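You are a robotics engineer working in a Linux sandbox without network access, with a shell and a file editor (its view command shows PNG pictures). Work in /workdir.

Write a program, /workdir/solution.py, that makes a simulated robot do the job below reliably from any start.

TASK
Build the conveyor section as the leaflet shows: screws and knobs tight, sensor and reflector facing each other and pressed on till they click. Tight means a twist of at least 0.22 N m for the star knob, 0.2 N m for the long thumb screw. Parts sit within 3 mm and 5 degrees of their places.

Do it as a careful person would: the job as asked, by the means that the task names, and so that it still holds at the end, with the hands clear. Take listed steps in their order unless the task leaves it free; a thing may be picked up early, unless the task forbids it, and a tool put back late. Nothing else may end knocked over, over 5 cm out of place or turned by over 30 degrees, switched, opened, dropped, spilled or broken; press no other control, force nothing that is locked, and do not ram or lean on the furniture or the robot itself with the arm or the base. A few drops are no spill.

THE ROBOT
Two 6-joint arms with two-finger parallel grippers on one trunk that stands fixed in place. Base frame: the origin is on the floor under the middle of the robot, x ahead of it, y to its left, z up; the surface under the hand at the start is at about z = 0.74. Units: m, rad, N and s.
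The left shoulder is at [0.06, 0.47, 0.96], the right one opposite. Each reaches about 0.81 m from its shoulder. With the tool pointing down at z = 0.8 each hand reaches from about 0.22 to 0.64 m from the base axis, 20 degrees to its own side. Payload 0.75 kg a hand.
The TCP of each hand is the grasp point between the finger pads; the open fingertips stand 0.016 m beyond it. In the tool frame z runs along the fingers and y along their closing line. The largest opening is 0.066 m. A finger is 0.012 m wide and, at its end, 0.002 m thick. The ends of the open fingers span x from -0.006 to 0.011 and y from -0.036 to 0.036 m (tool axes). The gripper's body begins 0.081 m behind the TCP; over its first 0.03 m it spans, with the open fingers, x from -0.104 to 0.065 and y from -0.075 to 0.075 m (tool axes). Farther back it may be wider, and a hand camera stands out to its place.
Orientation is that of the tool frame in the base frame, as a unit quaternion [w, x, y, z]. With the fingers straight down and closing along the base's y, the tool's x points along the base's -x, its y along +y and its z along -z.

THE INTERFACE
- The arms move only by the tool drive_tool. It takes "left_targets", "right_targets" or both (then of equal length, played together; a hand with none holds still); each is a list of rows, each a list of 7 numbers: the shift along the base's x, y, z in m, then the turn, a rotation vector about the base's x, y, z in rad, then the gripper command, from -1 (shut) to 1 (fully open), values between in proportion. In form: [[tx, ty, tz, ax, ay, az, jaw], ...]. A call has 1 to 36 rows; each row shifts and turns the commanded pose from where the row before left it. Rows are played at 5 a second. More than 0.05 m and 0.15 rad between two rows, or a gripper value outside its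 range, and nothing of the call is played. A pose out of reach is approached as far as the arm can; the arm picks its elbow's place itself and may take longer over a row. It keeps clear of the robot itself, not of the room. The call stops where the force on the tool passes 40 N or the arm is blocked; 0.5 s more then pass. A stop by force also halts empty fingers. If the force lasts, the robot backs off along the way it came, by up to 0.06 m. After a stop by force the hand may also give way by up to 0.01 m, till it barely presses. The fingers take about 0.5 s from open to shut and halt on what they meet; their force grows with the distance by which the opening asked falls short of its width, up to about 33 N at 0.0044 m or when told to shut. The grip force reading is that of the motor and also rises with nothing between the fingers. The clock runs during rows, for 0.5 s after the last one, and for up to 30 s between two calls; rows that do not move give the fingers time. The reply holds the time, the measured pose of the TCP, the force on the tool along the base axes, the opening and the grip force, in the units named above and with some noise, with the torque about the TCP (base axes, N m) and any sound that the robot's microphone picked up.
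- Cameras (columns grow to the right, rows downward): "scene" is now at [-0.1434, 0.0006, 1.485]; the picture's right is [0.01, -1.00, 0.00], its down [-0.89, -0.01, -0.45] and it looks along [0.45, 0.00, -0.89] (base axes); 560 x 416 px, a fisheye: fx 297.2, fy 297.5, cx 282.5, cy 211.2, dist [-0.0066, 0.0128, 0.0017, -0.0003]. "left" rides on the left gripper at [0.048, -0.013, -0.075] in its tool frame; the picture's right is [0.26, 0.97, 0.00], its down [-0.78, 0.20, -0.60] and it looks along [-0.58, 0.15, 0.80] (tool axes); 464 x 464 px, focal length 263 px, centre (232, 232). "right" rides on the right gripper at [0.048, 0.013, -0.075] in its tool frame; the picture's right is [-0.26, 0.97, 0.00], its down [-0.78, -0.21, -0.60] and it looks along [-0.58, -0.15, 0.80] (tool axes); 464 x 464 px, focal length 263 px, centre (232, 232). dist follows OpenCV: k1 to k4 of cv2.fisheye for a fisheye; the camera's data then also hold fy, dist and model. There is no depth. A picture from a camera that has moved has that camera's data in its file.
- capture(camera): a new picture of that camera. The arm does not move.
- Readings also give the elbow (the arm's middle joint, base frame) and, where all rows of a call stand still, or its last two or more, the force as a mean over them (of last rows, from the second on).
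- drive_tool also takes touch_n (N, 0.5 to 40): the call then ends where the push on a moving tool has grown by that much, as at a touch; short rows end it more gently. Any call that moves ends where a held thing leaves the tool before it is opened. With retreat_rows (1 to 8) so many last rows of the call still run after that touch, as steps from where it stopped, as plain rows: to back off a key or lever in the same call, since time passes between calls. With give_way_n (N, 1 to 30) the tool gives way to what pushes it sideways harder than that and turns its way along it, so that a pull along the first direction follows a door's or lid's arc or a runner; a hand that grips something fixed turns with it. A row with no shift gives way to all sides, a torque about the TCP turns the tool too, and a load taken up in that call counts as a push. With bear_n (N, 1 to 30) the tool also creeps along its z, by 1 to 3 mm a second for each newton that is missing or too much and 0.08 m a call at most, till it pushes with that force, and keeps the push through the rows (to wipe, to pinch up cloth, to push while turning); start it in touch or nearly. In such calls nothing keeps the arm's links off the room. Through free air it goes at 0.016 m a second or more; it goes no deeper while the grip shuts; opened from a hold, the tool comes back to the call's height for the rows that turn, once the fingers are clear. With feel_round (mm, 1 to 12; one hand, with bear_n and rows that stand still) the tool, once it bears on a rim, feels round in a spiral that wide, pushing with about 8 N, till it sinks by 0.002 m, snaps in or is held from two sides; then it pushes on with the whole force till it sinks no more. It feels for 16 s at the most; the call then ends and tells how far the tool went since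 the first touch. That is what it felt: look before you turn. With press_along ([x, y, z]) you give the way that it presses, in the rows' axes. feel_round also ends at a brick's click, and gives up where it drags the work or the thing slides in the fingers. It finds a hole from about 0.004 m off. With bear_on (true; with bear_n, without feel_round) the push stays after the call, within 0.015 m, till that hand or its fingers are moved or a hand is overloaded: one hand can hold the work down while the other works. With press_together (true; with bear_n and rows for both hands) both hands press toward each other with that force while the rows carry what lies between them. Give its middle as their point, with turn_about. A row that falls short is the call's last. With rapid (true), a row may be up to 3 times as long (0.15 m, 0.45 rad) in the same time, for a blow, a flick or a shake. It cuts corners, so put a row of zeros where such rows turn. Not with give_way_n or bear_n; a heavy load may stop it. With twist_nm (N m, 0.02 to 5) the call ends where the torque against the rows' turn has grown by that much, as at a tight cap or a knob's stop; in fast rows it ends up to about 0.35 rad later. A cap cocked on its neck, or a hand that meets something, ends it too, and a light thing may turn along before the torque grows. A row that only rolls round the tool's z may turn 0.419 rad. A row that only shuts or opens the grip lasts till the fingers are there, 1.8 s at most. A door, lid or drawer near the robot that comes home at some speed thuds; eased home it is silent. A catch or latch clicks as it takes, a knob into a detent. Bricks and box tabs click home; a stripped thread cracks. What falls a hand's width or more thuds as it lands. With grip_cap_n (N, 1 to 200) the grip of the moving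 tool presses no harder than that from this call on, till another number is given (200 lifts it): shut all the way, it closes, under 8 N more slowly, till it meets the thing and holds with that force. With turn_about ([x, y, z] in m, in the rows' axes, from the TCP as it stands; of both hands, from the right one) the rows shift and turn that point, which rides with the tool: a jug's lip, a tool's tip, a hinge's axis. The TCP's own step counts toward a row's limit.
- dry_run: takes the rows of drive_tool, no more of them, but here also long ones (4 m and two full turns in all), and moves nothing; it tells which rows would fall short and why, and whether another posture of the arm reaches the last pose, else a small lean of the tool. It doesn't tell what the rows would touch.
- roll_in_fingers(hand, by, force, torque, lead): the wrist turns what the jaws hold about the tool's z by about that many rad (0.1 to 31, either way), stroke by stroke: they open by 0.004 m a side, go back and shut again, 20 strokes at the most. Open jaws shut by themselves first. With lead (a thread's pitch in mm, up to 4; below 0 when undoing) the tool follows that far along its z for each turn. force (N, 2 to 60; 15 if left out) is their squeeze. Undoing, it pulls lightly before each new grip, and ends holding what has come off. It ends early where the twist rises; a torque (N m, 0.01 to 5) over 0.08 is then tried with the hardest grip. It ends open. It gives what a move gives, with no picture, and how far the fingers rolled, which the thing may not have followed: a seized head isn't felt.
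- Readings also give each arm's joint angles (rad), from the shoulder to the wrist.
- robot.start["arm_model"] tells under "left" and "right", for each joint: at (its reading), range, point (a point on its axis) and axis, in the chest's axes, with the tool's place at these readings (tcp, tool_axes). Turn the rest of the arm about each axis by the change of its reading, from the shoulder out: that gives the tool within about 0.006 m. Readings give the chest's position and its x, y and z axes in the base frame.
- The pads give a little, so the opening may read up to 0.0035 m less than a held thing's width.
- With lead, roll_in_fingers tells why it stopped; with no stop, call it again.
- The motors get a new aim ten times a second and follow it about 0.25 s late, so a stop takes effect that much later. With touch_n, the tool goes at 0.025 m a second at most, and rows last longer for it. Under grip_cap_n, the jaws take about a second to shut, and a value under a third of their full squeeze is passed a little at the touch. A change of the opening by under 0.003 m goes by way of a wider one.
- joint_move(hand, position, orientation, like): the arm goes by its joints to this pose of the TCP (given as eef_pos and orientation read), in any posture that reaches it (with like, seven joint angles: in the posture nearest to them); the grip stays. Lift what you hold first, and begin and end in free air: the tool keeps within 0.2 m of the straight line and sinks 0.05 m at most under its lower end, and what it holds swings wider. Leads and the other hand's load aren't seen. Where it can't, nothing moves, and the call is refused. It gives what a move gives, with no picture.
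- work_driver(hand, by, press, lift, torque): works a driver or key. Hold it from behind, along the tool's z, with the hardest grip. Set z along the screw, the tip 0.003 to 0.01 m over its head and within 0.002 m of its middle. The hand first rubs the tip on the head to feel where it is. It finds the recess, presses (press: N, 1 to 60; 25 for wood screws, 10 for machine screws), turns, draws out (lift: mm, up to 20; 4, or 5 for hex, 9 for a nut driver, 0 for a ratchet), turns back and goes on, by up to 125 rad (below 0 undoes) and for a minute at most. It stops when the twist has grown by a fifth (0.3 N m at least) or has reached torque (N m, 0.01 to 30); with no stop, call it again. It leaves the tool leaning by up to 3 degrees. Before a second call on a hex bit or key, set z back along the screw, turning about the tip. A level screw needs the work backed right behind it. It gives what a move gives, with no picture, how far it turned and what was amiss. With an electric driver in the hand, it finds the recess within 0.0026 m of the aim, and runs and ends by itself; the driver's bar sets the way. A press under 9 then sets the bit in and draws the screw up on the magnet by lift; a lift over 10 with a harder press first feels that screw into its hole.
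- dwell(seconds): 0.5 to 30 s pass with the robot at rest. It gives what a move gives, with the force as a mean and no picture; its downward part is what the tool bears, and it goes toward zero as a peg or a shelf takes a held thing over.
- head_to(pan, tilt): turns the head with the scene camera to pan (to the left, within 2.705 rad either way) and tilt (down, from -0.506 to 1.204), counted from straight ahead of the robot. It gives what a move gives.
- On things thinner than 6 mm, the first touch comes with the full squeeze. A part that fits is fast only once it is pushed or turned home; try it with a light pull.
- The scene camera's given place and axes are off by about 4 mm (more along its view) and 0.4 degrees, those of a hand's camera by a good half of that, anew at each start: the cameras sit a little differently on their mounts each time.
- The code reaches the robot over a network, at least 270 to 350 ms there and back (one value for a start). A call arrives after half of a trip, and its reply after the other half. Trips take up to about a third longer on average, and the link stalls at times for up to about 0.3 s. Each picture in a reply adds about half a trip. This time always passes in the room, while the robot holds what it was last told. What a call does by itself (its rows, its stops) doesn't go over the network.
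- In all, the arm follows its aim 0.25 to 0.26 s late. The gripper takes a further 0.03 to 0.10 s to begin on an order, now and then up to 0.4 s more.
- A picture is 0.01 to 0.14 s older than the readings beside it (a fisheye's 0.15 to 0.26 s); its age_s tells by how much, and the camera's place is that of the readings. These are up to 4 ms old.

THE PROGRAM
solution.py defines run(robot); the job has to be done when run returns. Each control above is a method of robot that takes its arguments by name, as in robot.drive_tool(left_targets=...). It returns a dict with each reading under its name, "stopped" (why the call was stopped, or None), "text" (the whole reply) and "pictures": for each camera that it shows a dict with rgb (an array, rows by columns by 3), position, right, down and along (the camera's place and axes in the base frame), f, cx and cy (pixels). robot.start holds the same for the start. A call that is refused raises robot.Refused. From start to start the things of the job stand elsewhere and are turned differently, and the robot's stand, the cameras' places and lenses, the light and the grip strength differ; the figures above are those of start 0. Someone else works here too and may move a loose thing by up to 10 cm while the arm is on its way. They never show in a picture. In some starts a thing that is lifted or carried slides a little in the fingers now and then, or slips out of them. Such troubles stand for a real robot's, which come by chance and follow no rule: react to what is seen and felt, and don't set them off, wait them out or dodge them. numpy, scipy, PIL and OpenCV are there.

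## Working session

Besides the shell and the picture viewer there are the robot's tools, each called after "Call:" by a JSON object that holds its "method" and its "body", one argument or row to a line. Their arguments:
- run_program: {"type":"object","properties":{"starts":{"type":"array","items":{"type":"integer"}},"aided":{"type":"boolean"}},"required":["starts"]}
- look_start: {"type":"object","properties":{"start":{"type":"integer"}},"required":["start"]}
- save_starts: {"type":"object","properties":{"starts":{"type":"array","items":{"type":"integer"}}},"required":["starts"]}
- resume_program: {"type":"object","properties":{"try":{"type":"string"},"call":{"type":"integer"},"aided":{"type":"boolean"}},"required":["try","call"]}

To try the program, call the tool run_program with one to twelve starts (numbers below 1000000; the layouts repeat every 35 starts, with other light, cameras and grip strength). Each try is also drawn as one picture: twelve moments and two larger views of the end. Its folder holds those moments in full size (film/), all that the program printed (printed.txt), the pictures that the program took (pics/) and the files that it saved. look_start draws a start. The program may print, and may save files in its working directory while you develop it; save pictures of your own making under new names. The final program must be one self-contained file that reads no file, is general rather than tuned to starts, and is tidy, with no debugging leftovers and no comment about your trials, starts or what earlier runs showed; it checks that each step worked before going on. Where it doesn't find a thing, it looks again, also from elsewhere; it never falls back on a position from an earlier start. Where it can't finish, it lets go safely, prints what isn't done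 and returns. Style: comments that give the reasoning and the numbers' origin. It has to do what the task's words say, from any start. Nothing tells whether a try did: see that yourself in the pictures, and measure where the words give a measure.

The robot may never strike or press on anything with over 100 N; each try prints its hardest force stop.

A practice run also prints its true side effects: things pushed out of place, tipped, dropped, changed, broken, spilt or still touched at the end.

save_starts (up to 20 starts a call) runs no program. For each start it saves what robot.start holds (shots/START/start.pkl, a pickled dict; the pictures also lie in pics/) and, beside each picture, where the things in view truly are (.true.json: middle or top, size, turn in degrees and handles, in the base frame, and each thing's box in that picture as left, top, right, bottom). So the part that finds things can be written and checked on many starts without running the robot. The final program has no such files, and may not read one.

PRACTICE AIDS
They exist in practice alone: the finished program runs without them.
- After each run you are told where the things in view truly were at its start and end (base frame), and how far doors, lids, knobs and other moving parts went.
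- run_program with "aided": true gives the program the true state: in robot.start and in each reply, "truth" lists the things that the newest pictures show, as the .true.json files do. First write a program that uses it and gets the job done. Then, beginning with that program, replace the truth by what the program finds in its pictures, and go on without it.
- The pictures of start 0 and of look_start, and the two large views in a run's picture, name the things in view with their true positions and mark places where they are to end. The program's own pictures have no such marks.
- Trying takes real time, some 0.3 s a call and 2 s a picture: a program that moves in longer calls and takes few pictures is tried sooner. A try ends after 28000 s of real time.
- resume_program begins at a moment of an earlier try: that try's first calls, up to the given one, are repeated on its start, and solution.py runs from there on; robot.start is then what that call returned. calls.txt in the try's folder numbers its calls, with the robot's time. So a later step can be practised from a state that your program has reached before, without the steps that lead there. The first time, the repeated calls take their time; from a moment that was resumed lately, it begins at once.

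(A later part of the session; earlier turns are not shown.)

```bash
cd /workdir; sed -n 1,250p src/p8_job.py
```

```text
# ---------------------------------------------------------------- the job

# seat: the part's pose on the frame, as in the leaflet. entry: how far above it the part first meets its hole's rim.
Place = namedtuple("Place", "name kind seat entry")
# head: how high it is gripped. travel: from the thread's first turn till it is home. twist: what the task asks.
Thread = namedtuple("Thread", "head width travel twist")
THREADS = {SCREW: Thread(0.064, 0.025, 0.0076, 0.2), KNOB: Thread(0.0195, 0.035, 0.0085, 0.22)}
PITCH = 1.25 * MM  # both threads are M8
STROKE = 2.85  # the wrist turns from minus to plus this angle
UPRIGHT_REACH = 0.582
STIFFNESS = 80  # of the joints, in N m per rad
RAIL_TOP = WALL_TOP + 22


def leaflet_places(far):
    """All places in the leaflet's order. far is the sign of the frame's y on the side away from the robot."""
    across = rot(EZ * 90 * DEG)
    sides = ((far, "far"), (-far, "near"))
    places = [Place(f"roller {k + 1}", ROLLER, at(x, 0, AXLE_Z, across), 0.0143) for k, x in enumerate(SLOTS[::far])]
    places += [Place("end stop", STOP, at(HOLE_X, 0, PLATE_TOP), 0)]
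    places += [Place(f"{name} thumb screw", SCREW, at(HOLE_X, m * HOLE_Y, PLATE_TOP), 0.008) for m, name in sides]
    places += [Place(f"{name} rail", RAIL, at(STUD, m * WALL_Y, WALL_TOP), 0.034) for m, name in sides]
    places += [Place(f"{name} star knob", KNOB, at(STUD, m * WALL_Y, STUD_TOP - 1.5), 0.0015) for m, name in sides]
    eyes = {-1: Place("light sensor", SENSOR, at(SENSOR_PIN, -WALL_Y, RAIL_TOP, across), 0.012),
            1: Place("reflector", REFLECTOR, at(SENSOR_PIN, WALL_Y, RAIL_TOP, across.T), 0.012)}
    return places + [eyes[m] for m, _ in sides]


def dragged(F, site, step):
    """The frame's poses while a point of it is drawn by step over the table. It turns about its centre of
    friction, 20 mm toward the end plate, like a body whose feet are 0.15 m from there (fitted to trial pulls)."""
    poses = [F]
    for _ in range(5):
        centre = carry(F, (0.02, 0, 0))
        n = np.cross(EZ, carry(F, site) - centre)
        slide = step / 5 - n * (n @ step / 5) / (0.15 ** 2 + n @ n)
        F = shifted(swivelled(F, centre, EZ * (n @ slide) / 0.15 ** 2), slide)
        poses.append(F)
    return poses


def drag_force(poses, grasp):
    """The frame begins to slide at 15 to 19 N."""
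    return 15 * unit((poses[-1] @ grasp - poses[0] @ grasp)[:3, 3])


class Job(Hands):
    def __init__(self, robot):
        super().__init__(Rig(robot))
        self.places, self.fitted, self.tight = [], {}, set()  # fitted and tight go by the places' names
        self.stalls = dict.fromkeys(SIGN, 0)  # how often each arm has failed to move the frame
        self.hunts = 0  # counted so that each looks from other sides

    # -- step 1: the frame

    def awkwardness(self, F, owners):
        """What a pose of the frame costs in handovers, and how far the screws and knobs are beyond an upright hand."""
        points = carry(F, [place.seat[:3, 3] for place in self.places])[:, :2]
        reach = np.array([np.linalg.norm(points - arm.shoulder[:2], axis=1) for arm in self.arms])
        own = reach[owners, np.arange(len(points))]
        turned = np.array([place.kind in (SCREW, KNOB) for place in self.places])
        limits = np.array([UPRIGHT_REACH if place.kind is KNOB else 0.68 for place in self.places])
        return ramp(own - limits, -0.03, 0).sum(), reach.min(0)[turned].max() - UPRIGHT_REACH

    def plan_pull(self):
        """The pull that brings the screws and studs within reach of an upright hand with the least ado:
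        (arm, grasp, the frame's poses on the way, the loose parts that have to go first)."""
        F = self.rig.frame
        loose = [t for t in self.things if t.seat is None]
        fixed = GRID[self.blocked() | cells_under((t.shape, t.T) for t in loose if not t.kind.grasps)][::3]
        fixed = fixed[(np.abs(fixed - F[:2, 3]) < (0.4, 0.45)).all(1)]
        fixed = fixed[(np.abs((fixed - F[:2, 3]) @ F[:2, :2]) > FRAME.bounds[1][:2] + 0.008).any(1)]
        skins = [(t, carry(t.T, t.shape.skin)[:, :2]) for t in loose if t.kind.grasps]

        def touches(poses, points, margin):
            return any((np.abs((points - T[:2, 3]) @ T[:2, :2]) < FRAME.bounds[1][:2] + margin).all(1).any() for T in poses)

        owners = self.owners()
        wall = -WALL_Y * np.sign(F[0, 1])
        options = []
        for u, dx, dy in product((-123, -73, -23, 27, 77, 108), np.arange(-0.24, 0.03, 0.01), np.arange(-0.18, 0.181, 0.012)):
            site = np.array([u, wall, 35]) * MM  # the pads are below the slots
            poses = dragged(F, site, np.array([dx, dy, 0]))
            handovers, beyond = self.awkwardness(poses[-1], owners)
            askew = abs(wrap(2 * heading(poses[-1]) + math.pi)) / 2
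            options.append((handovers + 200 * max(beyond + 0.012, 0) + 10 * (beyond > -0.005) + 8 * math.hypot(dx, dy) + 6 * askew, site, poses))
        best = (np.inf,)
        for cost, site, poses in sorted(options, key=lambda o: o[0]):
            if cost > best[0]:
                break
            if touches(poses[1:], fixed, 0.007):
                continue
            in_way = [t for t, points in skins if touches(poses[1:], points, 0.008)
                      or touches(poses[-1:], points, 0.075 if t.kind is RAIL else 0.015)]  # room for the hand
            cost += sum(1.5 + 4 * (t.kind is ROLLER) for t in in_way) + 1.5 * touches(poses[-1:], fixed, 0.018)
            for arm, yaw, lean in product(self.arms, (0, 180), range(-42, 43, 7)) if cost < best[0] else ():
                R = rot(EZ * yaw * DEG) @ DOWN @ rot(EY * lean * DEG)
                grasp = pose(R, site - R @ PAD)
                strains = [strain(arm, raised(T @ grasp, up)) for T in (F, poses[-1]) for up in (0, 0.04)]
                if None in strains:
                    continue
                J = forward(arm.shoulder, inverse(arm.shoulder, F @ grasp))[1][:3]
                lead = norm(J @ J.T @ drag_force(poses, grasp)) / STIFFNESS  # at 60 mm the arm counts as blocked
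                total = cost + 0.5 * max(strains) + 25 * lead + 200 * max(lead - 0.04, 0) + 3 * self.stalls[arm.side]
                solids = [(t.shape, t.T) for t in self.things if t not in in_way] + [(FRAME, F)]
                if total < best[0] and hand_clearance(F @ grasp, 0.04, solids) > 0.002:
                    best = (total, arm, grasp, poses, in_way)
                    say("   lead %.0f" % (lead / MM), arm.side, "%.1f" % total)
        if len(best) == 1 or self.awkwardness(best[3][-1], owners)[1] > self.awkwardness(F, owners)[1] - 0.003:
            raise Trouble("there is no room to bring the frame within reach")
        say("pull", "%.1f" % best[0], best[1].side, best[2][:3, 3], F[:2, 3], "to", best[3][-1][:2, 3], "%.0f" % (heading(best[3][-1]) / DEG), self.awkwardness(best[3][-1], owners), [t.name for t in best[4]])
        return best[1:]

    def owners(self):
        """For each place, the index of the arm on whose side its part lies. Rails can go to either side."""
        owners = []
        for place in self.places:
            ys = [t.centre[1] for t in self.things if t.kind is place.kind]
            owners.append(int(np.mean(ys) < 0) if ys and place.kind is not RAIL else 0)
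        return owners

    def pull(self, arm, grasp, poses):
        self.use(arm)
        arm.set_jaws(0.04)
        self.go(arm, raised(poses[0] @ grasp, 0.045))
        seen = self.sight_frame(self.look(arm))
        if seen is None:
            raise Trouble("the frame is no longer where it was")
        arm.settle(raised(seen @ grasp, 0.045), 0.002)
        stopped = arm.move(seen @ grasp, 0.06)
        if stopped or abs(arm.grip(0) - 0.021) > 0.005:
            raise Trouble("the fingers did not get hold of the frame's wall")
        arm.grip_width = arm.width()
        # The soft joints have to be aimed ahead to bring up the force, and further if the frame still falls short.
        force = drag_force(poses, grasp)
        stops = [inverse(arm.shoulder, T @ grasp) for T in poses]
        aims = stops[:1] + [q + force @ forward(arm.shoulder, q)[1][:3] / STIFFNESS for q in stops]
        for _ in range(2):
            path = [a + (b - a) * s for a, b in zip(aims, aims[1:]) for s in np.arange(1, 5) / 4]
            stopped = arm.follow(path + path[-1:], free=False)
            short = gap(poses[-1] @ grasp, arm.tool())[:3] @ unit(force)
            say("  pulled", stopped, mmdeg(gap(arm.tool(), poses[-1] @ grasp)), arm.reading("wrist_force"))
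            self.stalls[arm.side] += bool(stopped)
            if stopped or short < 0.008:
                break
            aims = [aims[-1], inverse(arm.shoulder, shifted(forward(arm.shoulder, aims[-1])[0], short * unit(force)))]
        reached = min(poses, key=lambda T: norm(gap(arm.tool(), T @ grasp)[:3]))
        self.rig.frame_moved(0.009, 0.05, shifted(reached, gap(arm.tool(), reached @ grasp)[:3] * (1, 1, 0)))
        self.let_go(arm, 0.05 * EZ)
        self.check_frame()
        say("  frame", self.rig.frame[:2, 3], "%.1f" % (heading(self.rig.frame) / DEG), self.awkwardness(self.rig.frame, self.owners()))

    def bring_frame_near(self):
        """Screws and knobs can only be turned by an upright hand, which does not reach as far as the frame stands."""
        for _ in range(5):
            if self.awkwardness(self.rig.frame, self.owners())[1] < 0:
                return
            arm, grasp, poses, in_way = self.plan_pull()
            for thing in sorted(in_way, key=lambda t: t.centre[0]):
                self.inspect(thing)
                goal = poses[-1] @ next(p.seat for p in self.places if p.kind is thing.kind)
                places = self.free_places(thing, swept(poses, 0.02))
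                # It goes where the hand that will fit it reaches with ease, or else the hand that is nearest.
                if not any(self.shift(thing, [(cost + 3 * max(abs(norm(T[:2, 3] - hand.shoulder[:2]) - 0.39) - 0.09, 0)
                                               + 0.3 * norm(T[:2, 3] - thing.centre[:2]), T) for cost, T in places])
                           for hand in (self.nearest_arm(goal[:3, 3]), self.nearest_arm(thing.centre))):
                    raise Trouble(f"no place was found to put the {thing.name} out of the way")
            self.pull(arm, grasp, poses)
        raise Trouble("the frame could not be brought within reach")

    # -- steps 2 to 7: what all parts have in common

    def align(self, arm, seat, rise):
        """Holds the part over its seat, seeing both in one picture. Gives the tool's pose for the part when seated."""
        goal, checked = None, False
        for _ in range(4):
            if goal is None:
                self.go(arm, raised(self.rig.frame @ seat @ inv(arm.held), rise + 0.004))
            seen = self.sight_frame(self.see_held(arm))
            if seen is None and not checked:
                self.rig.frame_moved(0.006, 0.02)
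                self.go(arm, viewpoint(arm, self.rig.frame[:3, 3], 0.3))
                if self.sight_frame(self.see_held(arm)) is None:
                    raise Trouble("the frame is no longer where it was")
                goal, checked = None, True
                continue
            seen = self.rig.frame if seen is None else seen
            last, goal = goal, seen @ seat @ inv(arm.held)
            say("  align", mmdeg(gap(seen @ seat, arm.tool() @ arm.held)), "lean %.0f" % (angle_between(goal[:3, 2], -EZ) / DEG))
            arm.settle(raised(goal, rise + 0.002 * (last is None)), 0.7 * MM, 2)
            if last is not None and norm(gap(goal, last)[:3]) < 1.2 * MM:
                break
        if goal is None:
            raise Trouble("the frame could not be made out")
        return goal

    def landings(self, arm, goal, entry, count, within=np.inf, doubt=1.2 * MM):
        """Sets the held part down on its rim again and again, and yields the tool's offset from the goal each time.
        The joints stick, so it lands a millimetre or so off its aim and cannot be slid. The readings tell where it
        landed, and the next aim is the likeliest spot that is left. Only landings within a distance
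        of their aim are yielded; that distance grows by a tenth each time."""
        steps = np.arange(-6, 6.1, 0.25) * MM
        spots = np.stack(np.meshgrid(steps, steps), -1).reshape(-1, 2)
        odds, bias = np.exp(-0.5 * (spots ** 2).sum(1) / doubt ** 2), np.zeros(2)
        for k in range(count):
            aim = spots[np.argmax(odds)]
            target = shifted(goal, np.r_[aim + bias, entry])
            stopped = arm.follow([inverse(arm.shoulder, raised(target, z * MM)) for z in (4, 4, 2, 0, -2.5, -5, -6.5)], free=False)
            if stopped or not arm.holds():
                raise Trouble(f"the {arm.thing.name} could not be set down ({stopped or 'it slipped'})")
            error = gap(arm.tool(), goal)[:3]
            say("   peck", k, aim / MM, mmdeg(gap(arm.tool(), goal)))
            bias += 0.4 * (aim - error[:2])
            if norm(aim - error[:2]) < within * (1 + 0.1 * k):
                yield error
                odds *= 1 - 0.85 * np.exp(-0.5 * ((spots - error[:2]) ** 2).sum(1) / (0.7 * MM) ** 2)

    def insert(self, arm, seat, entry):
        """Gets the held part into its holes and down on its seat. Gives the tool's pose there."""
        for count, doubt in ((10, 1.2), (16, 2.1), (24, 3.0)):
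            goal = self.align(arm, seat, entry + 0.003)
            for error in self.landings(arm, goal, entry, count, doubt=doubt * MM):
                if error[2] < entry - 0.0027:
                    goal = shifted(goal, error * (1, 1, 0))
                    arm.move(raised(goal, -0.003), 0.03, free=False)
                    say("  down", mmdeg(gap(arm.tool(), goal)), arm.reading("wrist_force"))
                    if gap(arm.tool(), goal)[2] < 0.003 and arm.holds():
                        return goal
                    break
            arm.move(raised(goal, entry + 0.006), 0.04, free=False)
            arm.reset_aim()
            self.rig.frame_moved(0.0015, 0.005)
        raise Trouble(f"the {arm.thing.name} would not go into its place")

    def see_seated(self, arm, thing, seat, distances=(0, 0.2, 0.25)):
        """Measures a released part against the frame in one picture; gives its pose on the frame.
        A distance of 0 is the look from where the hand is."""
        thing.seat = seat
        self.rig.frame_moved(0.001, 0.003)
        for distance in distances:
            view = self.look_at(thing.kind, self.rig.frame @ seat, distance, arm) if distance else self.look(arm)
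            seen = self.sight_frame(view)
            thing.T = (self.rig.frame if seen is None else seen) @ seat
            starts, tilt = spins(thing.T, EZ, thing.kind.lobes), 2
            if thing.kind is STOP:  # it lies flat, but may have slid
                starts, tilt = starts + search(view, thing.shape, thing.T, 0.012, np.arange(-15, 16, 3) * DEG), 0.5
            found = max((fit(view, thing.shape, T, spread((2.5, 2.5, 1), (tilt, tilt, 4))) for T in starts), key=lambda f: f.score)
            self.rig.note("seated " + thing.name, view, found, thing)
            if seen is None:
```

```bash
cd /workdir; sed -n 251,500p src/p8_job.py; cat dev/dbg.py dev/modes.py
```

```text
                self.check_frame()
            elif found.score > 0.5 * arm.keenness:
                return seat @ inv(thing.T) @ found.T
        self.lose(thing)

    def fit_part(self, place):
        if place.kind is SCREW:
            self.check_stop(self.fitted["end stop"])
        goal = self.rig.frame @ place.seat
        spare = sorted(self.spare_parts(place.kind), key=lambda t: norm(t.centre - goal[:3, 3]))[:2]
        # A roller for a slot that its hand cannot reach is passed on by way of a nearer slot.
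        earlier = [self.fitted[p.name] for p in self.places[:self.places.index(place)] if p.kind is place.kind is ROLLER]
        relays = earlier * (self.nearest_arm(spare[0].centre) is not self.nearest_arm(goal[:3, 3]))
        thing = next((t for t in spare + relays if self.plan(self.station(t), self.station(t, goal), place.kind is KNOB, 5)), spare[0])
        self.fitted = {name: t for name, t in self.fitted.items() if t is not thing}
        arm = self.fetch(thing, place.seat, upright=place.kind is KNOB)
        seat = inv(self.rig.frame) @ self.best_goal(arm, self.rig.frame @ place.seat)
        {STOP: self.lay_stop, SCREW: self.stand_screw, KNOB: self.start_knob,
         SENSOR: self.press_on, REFLECTOR: self.press_on}.get(place.kind, self.drop_in)(arm, thing, seat, place.entry)
        self.fitted[place.name] = thing

    def spare_parts(self, kind):
        return [t for t in self.things if t.kind is kind and t not in self.fitted.values()]

    # -- and what is their own

    def drop_in(self, arm, thing, seat, entry):
        """Rollers and rails."""
        self.insert(arm, seat, entry)
        self.let_go(arm)
        self.see_seated(arm, thing, seat)

    def lay_stop(self, arm, thing, seat, entry):
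        """Nothing guides the stop, so it is let go once it has landed close to its aim."""
        goal = self.align(arm, seat, 0.004)
        next(self.landings(arm, goal, entry, 14, 0.6 * MM), None)
        self.let_go(arm)
        thing.seat = seat
        self.check_stop(thing)

    def check_stop(self, stop):
        """The screws need the stop's holes nearly over their threads. Until one stands in it, it can be laid anew."""
        seat = at(HOLE_X, 0, PLATE_TOP)
        seen = self.see_seated(self.nearest_arm((self.rig.frame @ seat)[:3, 3]), stop, stop.seat, (0.18, 0.24, 0.21))
        stop.seat = flat(*seen[:2, 3], heading(seen), seat[2, 3])
        off = max(norm(carry(stop.seat, hole) - carry(seat, hole)) for hole in np.outer((-1, 1), EY) * HOLE_Y * MM)
        say("  stop off %.1f" % (off / MM))
        if off > 4 * MM and len(self.spare_parts(SCREW)) == 2:
            self.fitted.pop("end stop", None)
            raise Trouble(f"the end stop lies {off / MM:.1f} mm off its holes")

    def stand_screw(self, arm, thing, seat, entry):
        """The screw stands in the stop's hole until it is gripped anew from above. If that hole is off
        the thread, the screw's tip draws the stop along."""
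        stop = self.fitted["end stop"]
        off = seat[:3, 3] - carry(stop.seat, (0, seat[1, 3], 0))
        share = min(1.0, 0.5 * MM / max(norm(off), 1e-9))  # the hole has 0.5 mm of play
        goal = self.insert(arm, shifted(seat, -off * (1 - share)), entry)
        if norm(off) > 1.5 * MM:
            goal = shifted(goal, self.rig.frame[:3, :3] @ off)
            arm.move(raised(arm.tool(), 0.002), free=False)
            arm.settle(raised(goal, 0.002), 0.8 * MM, 3)
            arm.move(raised(goal, -0.003), 0.03, free=False)
            say("  drawn", off / MM, mmdeg(gap(arm.tool(), goal)))
        self.let_go(arm, -0.035 * arm.tool()[:3, 2])
        self.see_seated(arm, thing, seat)

    def start_knob(self, arm, thing, seat, entry):
        """The knob would fall off the stud, so it is held until a light pull shows that the thread has caught."""
        seat = min(spins(seat, EZ, range(0, 360, 4)),
                   key=lambda S: abs(inverse(arm.shoulder, self.rig.frame @ S @ inv(arm.held))[5] + STROKE - 0.1))
        for _ in range(2):
            goal = self.align(arm, seat, entry + 0.004)
            if norm(arm.held[:2, 3]) > 2.5 * MM:
                raise Trouble("the star knob has slid off the wrist's axis")
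            for error in self.landings(arm, goal, entry, 8, 1.1 * MM):
                stopped = arm.roll(STROKE, twist_nm=0.3)
                say("   knob", stopped, mmdeg(gap(arm.tool(), goal))[:3], arm.held[:2, 3] / MM, self.rig.heard.strip())
                if not arm.tug():
                    arm.grip(arm.grip_width + SPARE)
                    arm.thing, thing.seat = None, raised(seat, -PITCH)
                    return
                arm.roll(inverse(arm.shoulder, goal)[5])
        raise Trouble("the star knob's thread would not catch")

    def press_on(self, arm, thing, seat, entry):
        """The sensor and the reflector. They are never pulled at, since a light pull takes them off again."""
        self.rig.heard = ""
        goal = self.insert(arm, seat, entry)
        for depth in (6, 10, 15):
            if "snap" not in self.rig.heard:
                arm.follow([inverse(arm.shoulder, raised(goal, -depth * MM))] * 2, free=False)
        if "snap" not in self.rig.heard:
            raise Trouble(f"the {thing.name} did not click")
        self.let_go(arm)
        turn = gap(self.see_seated(arm, thing, seat), seat)[5]
        say("  eye", self.rig.heard.split(), "%.1f" % (turn / DEG))
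        if "pop" in self.rig.heard.rpartition("snap")[2] or abs(turn) > 4 * DEG:
            raise Trouble(f"the {thing.name} is not fast and square on its pin")

    def straddle(self, arm, thing, thread):
        """Brings the open fingers round the head of a screw or knob, with the wrist turned back for a stroke."""
        def upright():
            head = carry(self.rig.frame @ thing.seat, (0, 0, thread.head))
            return pose(rot(EZ * (arm.azimuth(head) + STROKE)) @ DOWN, head + EZ * PAD[2])

        off = gap(arm.tool(), upright())[:3]
        if norm(off[:2]) < 3 * MM and abs(off[2]) < 6 * MM:
            arm.grip(thread.width + SPARE)
            arm.roll(-STROKE)
        else:
            # Slipping fingers walk off sideways, and turning back there would sweep the frame along.
            if norm(off) < 0.025:
                arm.grip_width = OPEN
                self.let_go(arm, 0.03 * EZ)
            arm.set_jaws(thread.width + SPARE)
            self.go(arm, raised(upright(), 0.03))
            seen = self.see_seated(arm, thing, thing.seat)
            thing.seat = shifted(thing.seat, (carry(seen, (0, 0, thread.head)) - carry(thing.seat, (0, 0, thread.head))) * (0.5, 0.5, 0))
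            arm.set_jaws(thread.width + SPARE)
            self.go(arm, raised(upright(), 0.03))
            arm.settle(raised(upright(), 0.03), 1.2 * MM, 2)
            if arm.move(upright(), 0.06):
                raise Trouble(f"the fingers met something on the way down to the {thing.name}")
        arm.settle(upright(), 1.5 * MM, 2)
        say("   straddle", mmdeg(gap(arm.tool(), upright()))[:3], "was", off / MM)

    def tighten(self, place):
        """Turns a screw or knob stroke by stroke until the measured twist is over what the task asks."""
        thing, thread = self.fitted[place.name], THREADS[place.kind]
        arm = self.nearest_arm((self.rig.frame @ thing.seat)[:3, 3])
        self.use(arm)
        home, stopped, twists = place.seat[2, 3] - thread.travel, False, [0.0]
        wanted = thread.twist + 0.08  # the reading's noise is 0.025 N m
        for stroke in range(18):
            self.straddle(arm, thing, thread)
            reading, start = arm.grip(0), arm.joints()[5]
            if abs(reading + 0.0015 - thread.width) > 0.005:
                raise Trouble(f"the grip on the {thing.name} closed to {reading / MM:.0f} mm")
            gripped = arm.tool()
            if not stopped:
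                # A stop comes a quarter of a second late, so the last turns are made slowly.
                step = 0.42 if thing.seat[2, 3] - home > 3 * MM else 0.12
                arm.follow([inverse(arm.shoulder, raised(gripped, -0.002))], free=False)
                stopped = arm.roll(min(STROKE, start + 35.5 * step), step, twist_nm=0.16)
            say("%6.1f stroke" % self.rig.last["t"], stroke, "w %.1f" % (reading / MM), "turned %.2f" % (arm.joints()[5] - start), "%.2f" % arm.twist(), mmdeg(gap(arm.tool(), gripped))[:3], arm.reading("wrist_force"), stopped and stopped[:40], self.rig.heard.strip())
            if stopped and norm(gap(arm.tool(), gripped)[:2]) < 3 * MM:
                twists.append(arm.bear_round(wanted))
                stopped = twists[-1] > 0.14
            thing.seat = raised(thing.seat, -min(PITCH * (arm.joints()[5] - start) / (2 * math.pi), thing.seat[2, 3] - home))
            if twists[-1] >= wanted or sum(twist >= thread.twist for twist in twists) == 2:  # or the grip bears no more
                break
        arm.grip_width = thread.width + 0.01
        self.let_go(arm)
        if max(twists) < thread.twist:
            del self.fitted[place.name]
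            thing.seat = pose(thing.seat[:3, :3], place.seat[:3, 3])
            raise Trouble(f"the {thing.name} turns without getting tight")
        say("  tight, left %.1f" % ((thing.seat[2, 3] - home) / MM))
        self.tight.add(place.name)
        self.see_seated(arm, thing, thing.seat)

    # -- the order of things

    def prepare(self):
        for arm in self.arms:
            arm.reset_aim()
            self.park(arm)
        self.find_frame()
        from_head = self.rig.frame
        for arm in self.arms:
            self.calibrate(arm)
        self.head_fix = self.rig.frame @ inv(from_head)
        for thing in self.things:
            thing.T = self.head_fix @ thing.T
        self.places = leaflet_places(int(np.sign(self.rig.frame[0, 1])))
        self.seek(list(STOCK))

    def find_again(self, kinds):
        """A part that is not on the bench may have fallen on the frame."""
        self.seek(kinds)
        self.hunts += 1
        for kind in kinds:
            spots = [self.lost_at.get(kind)] + list(carry(self.rig.frame, [(0.09, 0, 0), (-0.09, 0, 0)]))
            for spot in spots:
                if self.missing(kind) and spot is not None:
                    self.hunt(kind, spot, 0.6 * math.sin(2 * self.hunts))
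        if any(self.missing(kind) for kind in kinds):
            raise Trouble("it was not found")

    def next_step(self):
        """The first thing in the leaflet's order that is not done: (its name, a method, its arguments), or None.
        Both screws are stood in their holes before either is tightened, while the stop can still shift."""
        if not self.places:
            return "finding the parts", self.prepare, ()
        if lost := [kind for kind in STOCK if self.missing(kind) and kind is not BLOCK]:
            return f"looking for the {lost[0].name}", self.find_again, (lost,)
        self.fitted = {name: t for name, t in self.fitted.items() if t in self.things and t.seat is not None}
        for place in self.places:
            for earlier in self.places[:self.places.index(place)]:
                waits = earlier.kind is place.kind is SCREW and place.name not in self.fitted
                if earlier.kind in (SCREW, KNOB) and earlier.name not in self.tight and not waits:
                    return f"tightening the {earlier.name}", self.tighten, (earlier,)
            if place.name not in self.fitted:
                if self.awkwardness(self.rig.frame, self.owners())[1] > 0.001:
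                    return "bringing the frame near", self.bring_frame_near, ()
                return f"fitting the {place.name}", self.fit_part, (place,)
        return None

    def work(self):
        failures = {}
        while step := self.next_step():
            name, method, arguments = step
            checkpoint(self, name)
            try:
                method(*arguments)
            except Trouble as trouble:
                print(f"While {name}: {trouble}.")
                say("TROUBLE", name, trouble)
                failures[name] = failures.get(name, 0) + 1
                for _ in range(3):
                    try:
                        self.recover()
                        if "frame" in str(trouble) and self.places:
                            self.check_frame()
                        break
                    except Trouble as further:
                        print(f"Then: {further}.")
                        say("TROUBLE then", further)
                if failures[name] == 4 or any(arm.thing for arm in self.arms):
                    break
        try:
            for arm in self.arms:
                if arm.thing:  # it is lowered till it rests on something
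                    arm.move(at_height(arm.tool(), TABLE + 0.019), 0.05, free=False, touch_n=5)
                    self.let_go(arm)
            self.use(None)
        except Trouble as trouble:
            print(f"While drawing the arm back: {trouble}.")
        left = [p.name for p in self.places if p.name not in self.fitted or p.kind in (SCREW, KNOB) and p.name not in self.tight]
        print("The conveyor section is built." if self.places and not left else f"Not done: {', '.join(left) or 'anything'}.")


def run(robot):
    robot = Counted(robot)
    Job(robot).work()

# ======== development only
import pickle, os, time
np.set_printoptions(precision=2, suppress=True, linewidth=170)
LOGF=open('log.txt','w') if os.getcwd()!='/workdir' else None
def say(*a):
    s=' '.join(str(x) for x in a)
    if LOGF: LOGF.write(s+'\n'); LOGF.flush()
    else: print(s)
def mmdeg(d): return np.round(np.r_[d[:3]*1000,np.degrees(d[3:])],1)
def draw(view,items,sc=2,blind=True):
    im=cv2.resize(np.ascontiguousarray(view.rgb[...,::-1]),None,fx=sc,fy=sc,interpolation=cv2.INTER_CUBIC)
    if blind:
        cs,_=cv2.findContours(cv2.resize(view.blind,None,fx=sc,fy=sc,interpolation=cv2.INTER_NEAREST),cv2.RETR_LIST,cv2.CHAIN_APPROX_SIMPLE); cv2.drawContours(im,cs,-1,(255,0,255),1)
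    for (shape,T),col in zip(items,[(0,0,255),(0,255,0),(255,128,0),(0,255,255)]*9):
        for p in view.pixels(view.edges(shape,T)[0]): cv2.circle(im,tuple(np.round((p+0.5)*sc-0.5).astype(int).tolist()),1,col,-1)
    return im
def truth(rd,name): return [t for t in rd['truth'] if t['name']==name]
def keep(view,**kw):
    d=dict(rgb=view.rgb,T=view.T.copy(),focal=view.focal,centre=view.centre,fisheye=view.fisheye,blind=view.blind.copy(),**{k:getattr(view,k) for k in ('told_joints','side','width','tool') if hasattr(view,k)}); d.update(kw); return d
def unkeep(d):
    T=d['T']; v=View(dict(rgb=d['rgb'],f=d['focal'][0],fy=d['focal'][1],cx=d['centre'][0]+.5,cy=d['centre'][1]+.5,dist=d['fisheye'],right=T[:3,0],down=T[:3,1],along=T[:3,2],position=T[:3,3]))
    v.blind=d['blind'].copy()
    for k in ('told_joints','side','width','tool'):
        if k in d: setattr(v,k,d[k])
    return v
SAVE=[]; NPIC=[0]
def note(self,what,view,found,thing):
    ref=self.frame if thing is None else thing.T; shape=FRAME if thing is None else thing.shape; NPIC[0]+=1
    say('%6.1f'%self.last['t'],'p%d'%NPIC[0],what,getattr(view,'side','scene'),'score %.2f n %d'%(found.score,found.count),None if found.T is None else mmdeg(gap(found.T,ref)))
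    if LOGF:
        os.makedirs('v',exist_ok=True)
        cv2.imwrite('v/%03d.jpg'%NPIC[0],draw(view,[(shape,ref if found.T is None else found.T)]),[1,88])
        pickle.dump(keep(view,what=what,found=found.T,ref=ref,rgb=cv2.imencode('.png',view.rgb)[1],blind=cv2.imencode('.png',view.blind)[1],screens=[(SHAPES.index(s),T) for s,T in view.screens]),open('v/%03d.pkl'%NPIC[0],'wb'))
Rig.note=note
KINDS=[v for v in list(globals().values()) if isinstance(v,Kind)]; SHAPES=[FRAME]+[k.shape for k in KINDS]
def loadv(f):
    d=pickle.load(open(f,'rb')); d['rgb']=cv2.imdecode(d['rgb'],-1); d['blind']=cv2.imdecode(d['blind'],-1); v=unkeep(d); v.screens=[(SHAPES[i],T) for i,T in d['screens']]; return v,d
class Counted:
    def __init__(s,robot,n=0): s.r=robot; s.n=n; s.start=robot.start; s.Refused=robot.Refused
    def __getattr__(s,name):
        def f(**kw):
            s.n+=1
            o=getattr(s.r,name)(**kw)
            if name!='capture':
                with open('replies.txt','a') as g: g.write('#%d %s %s\n%s\n'%(s.n,name,{k:(v if 'targets' not in k else len(v)) for k,v in kw.items()},o['text']))
            return o
        return f
class Pk(pickle.Pickler):
    def persistent_id(s,o):
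        if isinstance(o,Counted): return ('robot',0)
        if isinstance(o,Kind): return ('kind',o.name)
        if isinstance(o,Shape) and any(o is x for x in SHAPES): return ('shape',[k.name for k in KINDS if k.shape is o][0] if o is not FRAME else 'frame')
        if isinstance(o,type) and o.__name__ in globals() and globals()[o.__name__] is o and o.__module__ not in('builtins',) and 'scipy' not in o.__module__ and 'functools' not in o.__module__: return ('class',o.__name__)
def checkpoint(job,tag=''):
    n=job.rig.robot.n
    with open('ck%d.pkl'%n,'wb') as f: Pk(f).dump(job)
    say('== checkpoint',n,tag,'t=%.0f'%job.rig.last['t'])
def restore(path,robot):
    class Up(pickle.Unpickler):
        def persistent_load(s,p):
            K={k.name:k for k in KINDS}
            return robot if p[0]=='robot' else K[p[1]] if p[0]=='kind' else globals()[p[1]] if p[0]=='class' else FRAME if p[1]=='frame' else K[p[1]].shape
    return Up(open(path,'rb')).load()
NAMES={'short steel roller':ROLLER,'guide rail':RAIL,'end stop':STOP,'long thumb screw':SCREW,'star knob':KNOB,'light sensor':SENSOR,'reflector':REFLECTOR}
def truth_things(tr):
    out=[]
    for t in tr:
        if t['name'] in NAMES:
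            k=NAMES[t['name']]; T=k.lying(*t['centre'][:2],t['yaw']*DEG)
            if k is ROLLER: T[2,3]=t['centre'][2]
            out.append(Thing(k,T))
    return out
START=int(os.getcwd().rpartition('start')[2]) if 'start' in os.getcwd() else -1
exec(MODES)
_lp=leaflet_places
def leaflet_places(far): return [p for p in _lp(far) if p.kind not in SKIP]
_ck=checkpoint
def checkpoint(job,tag=''):
    _ck(job,tag)
    if job.rig.last['t']>TMAX: raise SystemExit
_run=run
def run(robot):
    try: _run(robot)
    except SystemExit: print('time is up')
```

```bash
cd /workdir; cp -r src old/src_ctx11a; for s in 1016 1017 1018 1020 1021 1022 1024 1026 1027 1028 1029 1030; do echo "== $s"; grep -E "TROUBLE" runs/032_start$s/log.txt | cut -c1-170; tail -1 runs/032_start$s/log.txt | cut -c1-100; done
```

```text
== 1016
TROUBLE fitting the roller 1 the roller is no longer where it was
TROUBLE fitting the near star knob the star knob has slid off the wrist's axis
TROUBLE fitting the near star knob the star knob could not be set down (out of reach)
TROUBLE then the right arm was stopped on its way (out of reach)
TROUBLE looking for the star knob the right arm was stopped on its way (out of reach)
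TROUBLE looking for the star knob the right arm was stopped on its way (out of reach)
TROUBLE looking for the star knob the right arm was stopped on its way (out of reach)
TROUBLE looking for the star knob the right arm was stopped on its way (out of reach)
TROUBLE looking for the star knob the right arm was stopped on its way (out of reach)
== 1017
TROUBLE fitting the near rail the guide rail is no longer where it was
  eye ['snap'] 0.4
== 1018
TROUBLE bringing the frame near the guide rail slipped out of the fingers
TROUBLE fitting the end stop the end stop lies 5.3 mm off its holes
  eye ['snap'] -0.4
== 1020
TROUBLE fitting the near thumb screw the thumb screw would not go into its place
  eye ['snap'] 0.4
== 1021
TROUBLE fitting the end stop the end stop is no longer where it was
TROUBLE fitting the near rail the guide rail would not go into its place
  eye ['snap'] -0.1
== 1022
  eye ['snap'] -0.7
== 1024
TROUBLE tightening the near thumb screw the thumb screw is no longer where it was
TROUBLE looking for the thumb screw it was not found
TROUBLE fitting the near thumb screw the thumb screw is no longer where it was
TROUBLE fitting the near thumb screw neither hand can bring the thumb screw to its place
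TROUBLE fitting the near thumb screw neither hand can bring the thumb screw to its place
TROUBLE fitting the near thumb screw neither hand can bring the thumb screw to its place
TROUBLE fitting the near thumb screw neither hand can bring the thumb screw to its place
== 1026
TROUBLE bringing the frame near the frame is no longer where it was
TROUBLE fitting the end stop the end stop lies 6.9 mm off its holes
TROUBLE fitting the far thumb screw the thumb screw is no longer where it was
TROUBLE bringing the frame near there is no room to bring the frame within reach
TROUBLE fitting the near thumb screw the thumb screw is no longer where it was
TROUBLE looking for the thumb screw it was not found
TROUBLE fitting the near thumb screw the thumb screw is no longer where it was
TROUBLE fitting the near thumb screw the thumb screw is no longer where it was
TROUBLE looking for the thumb screw it was not found
TROUBLE looking for the thumb screw it was not found
TROUBLE looking for the thumb screw it was not found
TROUBLE looking for the thumb screw it was not found
== 1027
TROUBLE fitting the roller 3 the roller could not be set down (stopped in row 7 (left hand): the force on the tool passed its limit at 40 N (the readings are from after t
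TROUBLE fitting the roller 3 the roller could not be set down (stopped in row 5 (left hand): the force on the tool passed its limit at 45 N (the readings are from after t
TROUBLE fitting the roller 3 neither hand can bring the roller to its place
TROUBLE fitting the roller 3 neither hand can bring the roller to its place
TROUBLE fitting the roller 3 neither hand can bring the roller to its place
== 1028
TROUBLE fitting the roller 2 the roller slipped out of the fingers
TROUBLE fitting the near star knob the star knob slipped out of the fingers
TROUBLE fitting the reflector the reflector is not fast and square on its pin
TROUBLE fitting the light sensor the light sensor is not fast and square on its pin
  eye ['snap'] -0.0
== 1029
  eye ['snap'] -0.3
== 1030
TROUBLE fitting the far star knob neither hand can bring the star knob to its place
TROUBLE fitting the far star knob neither hand can bring the star knob to its place
TROUBLE fitting the far star knob neither hand can bring the star knob to its place
TROUBLE fitting the far star knob neither hand can bring the star knob to its place
TROUBLE fitting the far star knob neither hand can bring the star knob to its place
```

```bash
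cd /workdir; grep -vE "merit|guess|lead|peck|slid\?" runs/032_start1026/log.txt | cut -c1-190 | awk '/checkpoint.*frame near/{c++} c>=1' | grep -E "checkpoint|TROUBLE|pull|frame \[|stop off|drawn|shift|plan|down" | head -90
```

```text
== checkpoint 87 bringing the frame near t=255
pull 9.2 left [ 0.03 -0.08  0.04] [0.5  0.15] to [0.37 0.14] -93 (np.float64(2.196900154311444), np.float64(-0.015266538381898953)) ['guide rail', 'guide rail']
shift guide rail [0.42 0.55 0.74] 0 left 0.03 1
  set down [-0.4 -0.2  1.3  0.1  0.7  0.1]
shift guide rail [0.42 0.59 0.74] 0 left 0.03 1
  set down [-0.9 -0.2  0.  -0.2  0.1  0. ]
  pulled None [16.4 13.  -0.5  1.2 -0.6  0.3] [23.4  1.   2.4]
  pulled out of reach [10.7 11.7 -0.6  1.3 -0.7  0.4] [22.4 -1.5  5.9]
  frame [0.38 0.15] -93.5 (np.float64(2.72112754498537), np.float64(0.00029126339806107016))
pull 5.1 right [ 0.11 -0.08  0.05] [0.38 0.15] to [0.37 0.14] -93 (np.float64(2.2171289292309613), np.float64(-0.014803070240447469)) []
TROUBLE bringing the frame near the frame is no longer where it was
== checkpoint 164 fitting the roller 1 t=410
plan roller left 0.14 0 40
  down [ 0.1 -0.6  0.8 -0.1 -0.1  0.1] [-2.4 -0.5 10.5]
== checkpoint 191 fitting the roller 2 t=454
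plan roller left 0.15 0 40
  down [ 0.7 -0.5  0.3 -0.1  0.  -0.1] [-2.4  1.8 10.7]
== checkpoint 213 fitting the roller 3 t=489
plan roller left 0.15 0 40
  down [-0.3 -0.3  0.5 -0.1  0.   0.1] [-1.2  1.5  8.3]
== checkpoint 236 fitting the roller 4 t=524
plan roller left 0.17 0 40
  down [-1.3  0.   0.8  0.2  0.  -0.1] [-5.9  5.   8.1]
== checkpoint 259 fitting the roller 5 t=560
plan roller left 0.18 0 40
  down [ 0.1 -0.2  0.8 -0.1 -0.  -0. ] [-1.8  2.   7.4]
== checkpoint 284 fitting the roller 6 t=600
plan roller left 1.33 6 40
  down [-0.  -0.3  1.1 -0.   0.   0.1] [0.8 1.6 7.3]
== checkpoint 310 fitting the end stop t=641
plan end stop right 0.40 6 24
  stop off 6.9
TROUBLE fitting the end stop the end stop lies 6.9 mm off its holes
== checkpoint 346 fitting the end stop t=713
plan end stop left 0.10 0 24
  stop off 1.8
== checkpoint 374 fitting the far thumb screw t=757
  stop off 1.9
plan thumb screw right 3.65 -52 37
  down [-0.5 -0.2 -2.6 -0.3 -0.  -0. ] [-3.1 -2.4  3.6]
  drawn [-0.29  1.85  0.  ] [ 0.1 -0.2 -2.4 -0.1 -0.1 -0.1]
TROUBLE fitting the far thumb screw the thumb screw is no longer where it was
== checkpoint 455 looking for the thumb screw t=940
== checkpoint 553 fitting the far thumb screw t=1144
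  stop off 1.9
plan thumb screw right 2.30 -40 37
  down [ 0.9  1.1  1.7  0.5 -0.2 -0.3] [-0.4  1.   4.7]
  drawn [-0.25  1.84  0.  ] [ 0.7  1.1  1.1  0.4 -0.2  0.2]
== checkpoint 588 bringing the frame near t=1233
TROUBLE bringing the frame near there is no room to bring the frame within reach
== checkpoint 594 fitting the near thumb screw t=1272
  stop off 0.8
plan thumb screw right 4.36 -52 37
  down [-0.1 -1.  -3.8 -0.1 -0.1  0. ] [0.7 0.7 1.6]
TROUBLE fitting the near thumb screw the thumb screw is no longer where it was
== checkpoint 651 looking for the thumb screw t=1409
TROUBLE looking for the thumb screw it was not found
== checkpoint 766 looking for the thumb screw t=1730
== checkpoint 864 fitting the near thumb screw t=1927
  stop off 0.3
TROUBLE fitting the near thumb screw the thumb screw is no longer where it was
== checkpoint 875 looking for the thumb screw t=1976
== checkpoint 985 fitting the near thumb screw t=2258
  stop off 0.3
TROUBLE fitting the near thumb screw the thumb screw is no longer where it was
== checkpoint 996 looking for the thumb screw t=2311
TROUBLE looking for the thumb screw it was not found
== checkpoint 1111 looking for the thumb screw t=2621
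TROUBLE looking for the thumb screw it was not found
== checkpoint 1226 looking for the thumb screw t=2931
TROUBLE looking for the thumb screw it was not found
```

```bash
cd /workdir; awk '/checkpoint.*near thumb screw/{c++} c==1' runs/032_start1020/log.txt | grep -vE "merit|guess|lead" | cut -c1-150 | head -110
```

```text
== checkpoint 451 fitting the near thumb screw t=870
 874.6 p145 frame right score 0.58 n 528 [ 0.2  0.2  0.2 -0.  -0.1  0.1]
 874.6 p146 seated end stop right score 0.81 n 175 [-0.   0.  -0.6  0.5  0.1  0. ]
  stop off 1.5
 878.8 p147 thumb screw right score 0.54 n 160 [ 1.3 -3.8 -0.2 -0.3 -0.5  0. ]
plan thumb screw right 5.99 -76 37
 882.4 p148 thumb screw right score 0.52 n 138 [-0.4 -0.2  0.7 -0.4 -0.9  0.9]
  grip 24.6 of 25.0 [ 0.4 -0.5 -0.7  0.1 -0.1 -0. ]
   slid? 0.45 0.61 92 [ 0.2 -0.6  3.5  0.   0.4 -0.5]
 892.3 p149 held thumb screw right score 0.61 n 92 [-0.7 -0.3 -3.5  0.2  0.4  0.5]
   slid? 0.61 0.65 95 [-0.5 -0.3  0.9  0.   0.4 -0.5]
 900.1 p150 held thumb screw right score 0.61 n 92 [-0.   0.3 -0.   0.2 -0.3  0.1]
 900.1 p151 frame right score 0.59 n 86 [ 0.1 -0.1  0.4  0.3 -0.  -0. ]
  align [ -2.2   0.8 -13.8   0.8   0.6  -0.3] lean 76
   slid? 0.63 0.68 93 [ 1.   0.1 -1.9 -0.   1.7 -0.3]
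 903.1 p152 held thumb screw right score 0.63 n 92 [-0.   0.2 -0.   0.1 -0.3  0.1]
 903.1 p153 frame right score 0.56 n 81 [ 0.  -0.1  0.6  0.2  0.  -0. ]
  align [ -0.8   0.6 -11.2   0.3   0.2   0.2] lean 76
   peck 0 [0. 0.] [ 2.1  0.5  7.6  0.7 -0.3 -0.1]
   peck 1 [0. 0.] [-1.5  0.2  7.3  0.7  0.1  0.4]
   peck 2 [0.25 0.  ] [ 0.9 -0.4  7.4  0.4 -0.   0.1]
   peck 3 [0.  0.5] [ 1.3  0.1  7.5  0.3 -0.3  0.2]
   peck 4 [-0.25  0.5 ] [ 0.9  0.9  7.2  0.4 -0.   0. ]
   peck 5 [-0.5 -0.5] [-0.9 -1.6  7.4  0.3  0.1  0.3]
   peck 6 [-0.25  0.  ] [-0.1  0.9  7.2  0.4  0.1  0.1]
   peck 7 [-0.25 -0.5 ] [ 0.6 -1.8  7.3  0.4 -0.2  0. ]
   peck 8 [-0.5  -0.25] [ 1.   0.7  7.2  0.2 -0.4 -0.2]
   peck 9 [-0.5 -0.5] [-1.1 -1.   7.3  0.1  0.2  0. ]
   slid? 0.47 0.60 91 [ 0.8  1.2 -2.8 -0.   0.5  0.6]
 929.5 p154 held thumb screw right score 0.60 n 91 [ 0.1 -3.1 -0.1 -0.7  0.4 -0.1]
 929.5 p155 frame right score 0.51 n 88 [-0.1 -0.3  0.4  0.2 -0.  -0.1]
  align [ -1.    3.4 -13.5   1.1  -0.4   0.2] lean 77
   slid? 0.61 0.62 91 [-0.2 -0.1  0.7  0.  -1.1 -0.2]
 932.6 p156 held thumb screw right score 0.61 n 91 [ 0.  0.  0.  0. -0.  0.]
 932.6 p157 frame right score 0.60 n 77 [ 0.1 -0.1  0.3  0.2  0.  -0. ]
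  align [ -0.2  -0.1 -12.9   0.    0.1   0.1] lean 77
   peck 0 [0. 0.] [0.  0.4 7.1 0.4 0.1 0.2]
   peck 1 [ 0.   -1.25] [ 0.7 -3.   7.4  0.7 -0.   0.2]
   peck 2 [-0.5 -1. ] [-0.6 -0.2  7.2  0.5  0.2  0.1]
   peck 3 [ 1.25 -0.75] [ 1.7 -0.3  7.1  0.2  0.1  0.2]
   peck 4 [ 0.25 -1.5 ] [ 0.9 -0.8  7.3  0.4 -0.  -0. ]
   peck 5 [-1.   1.5] [-2.   2.1  6.9  0.4  0.1 -0. ]
   peck 6 [0.5  1.75] [ 0.9  0.3  7.3  0.4 -0.   0.1]
   peck 7 [-0.25  1.75] [-0.8  2.7  6.9  0.1  0.   0.1]
   peck 8 [-0.75 -1.75] [-1.  -3.5  7.2  0.3  0.2  0.1]
   peck 9 [-1.  -1.5] [-0.6 -0.7  7.2  0.3  0.2  0.1]
   peck 10 [0.75 1.75] [ 0.9  1.7  7.1  0.2  0.3 -0. ]
   peck 11 [-2.    0.25] [-0.4  0.   7.   0.2 -0.2  0.1]
   peck 12 [-2.25  0.  ] [-2.1  0.   7.1  0.3  0.1 -0.1]
   peck 13 [-1.5  -1.75] [-1.9 -1.   6.9 -0.1  0.2 -0.1]
   peck 14 [-0.25 -2.  ] [-1.  -2.7  7.1 -0.1  0.2  0. ]
   peck 15 [-0.75  1.5 ] [ 0.4  2.3  7.3  0.  -0.1 -0.1]
   slid? 0.49 0.55 90 [ 0.5 -0.7 -3.2 -0.   2.7 -0.7]
 974.8 p158 held thumb screw right score 0.49 n 92 [ 1.   0.1 -0.1  0.2 -0.8  0.2]
 974.8 p159 frame right score 0.60 n 84 [ 0.1  0.1  0.4  0.2 -0.  -0. ]
  align [ -1.8  -0.2 -15.4   0.1   1.1  -0.3] lean 77
   slid? 0.49 0.56 90 [ 0.4 -0.7 -3.1 -0.   2.5 -0.7]
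 976.7 p160 held thumb screw right score 0.49 n 92 [ 1.   0.2 -0.1  0.3 -0.8  0.2]
 976.7 p161 frame right score 0.61 n 76 [-0.1 -0.   0.2  0.2  0.  -0. ]
  align [  0.9  -0.2 -13.3   0.1  -0.2  -0.2] lean 77
   peck 0 [0. 0.] [ 0.4  0.4  7.   0.6  0.1 -0.2]
   peck 1 [-0.75 -1.  ] [ 0.  -2.1  6.8  0.5  0.1 -0.1]
   peck 2 [-1.25 -0.25] [-0.8  1.5  6.8  0.4  0.1  0.1]
   peck 3 [-1.25 -0.5 ] [-0.9 -1.5  6.8  0.5  0.1  0.2]
   peck 4 [ 1.5  -0.75] [ 2.  -0.7  6.4  0.6 -0.1 -0.1]
   peck 5 [-1.75  0.  ] [-2.4  0.6  6.3  0.3 -0.2  0.3]
   peck 6 [1.5 1.5] [ 1.6  1.4  6.4  0.4 -0.1  0. ]
   peck 7 [-1.  0.] [-1.7 -1.9  6.4  0.4  0.1  0.1]
   peck 8 [-1.  0.] [0.8 0.9 6.1 0.5 0.  0.1]
   peck 9 [-1.  0.] [-0.5 -1.5  6.4  0.4 -0.3  0.2]
   peck 10 [0.25 2.75] [0.7 3.8 6.2 0.3 0.2 0. ]
   peck 11 [-1.  0.] [ 0.  -1.   6.3 -0.   0.  -0. ]
   peck 12 [ 1.75 -2.25] [ 0.9 -3.3  6.4  0.2  0.3 -0.1]
   peck 13 [-1.25  0.  ] [-1.6  1.1  6.3  0.3 -0.2 -0.2]
   peck 14 [3.  0.5] [ 2.6  0.5  6.4  0.1 -0.4  0.2]
   peck 15 [ 2. -2.] [ 2.1 -3.3  6.3  0.1 -0.3 -0.1]
   peck 16 [-2.75 -0.75] [-3.2 -0.3  6.2  0.3  0.  -0.1]
   peck 17 [0.25 2.5 ] [ 0.5  2.9  6.3 -0.1 -0.2 -0.2]
   peck 18 [-1.5  3. ] [-0.   3.6  6.3 -0.2  0.1 -0.2]
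   peck 19 [-2.    2.75] [-2.4  3.3  6.1 -0.  -0.   0.1]
   peck 20 [ 1.5  -1.75] [ 3.1 -2.6  6.2 -0.2 -0.3 -0.2]
   peck 21 [-1.  0.] [-1.5  0.6  6.1  0.2 -0.1 -0.2]
   peck 22 [ 1.5  -1.75] [ 1.  -2.7  6.  -0.4 -0.2 -0.3]
   peck 23 [2.5 2.5] [ 1.8  2.7  6.2 -0.2  0.1 -0.3]
TROUBLE fitting the near thumb screw the thumb screw would not go into its place
   tug 9.1 [ 4.1 -0.6 -4.9]
   slid? 0.41 0.65 96 [  0.5  -0.6 -10.4  -0.1  11.2  -0.1]
1050.0 p162 held thumb screw right score 0.65 n 96 [ 0.2 -0.7 10.4  5.  10.   0.1]
  set down [-1.6  0.4 10.6  5.4 10.7 -0.1]
```

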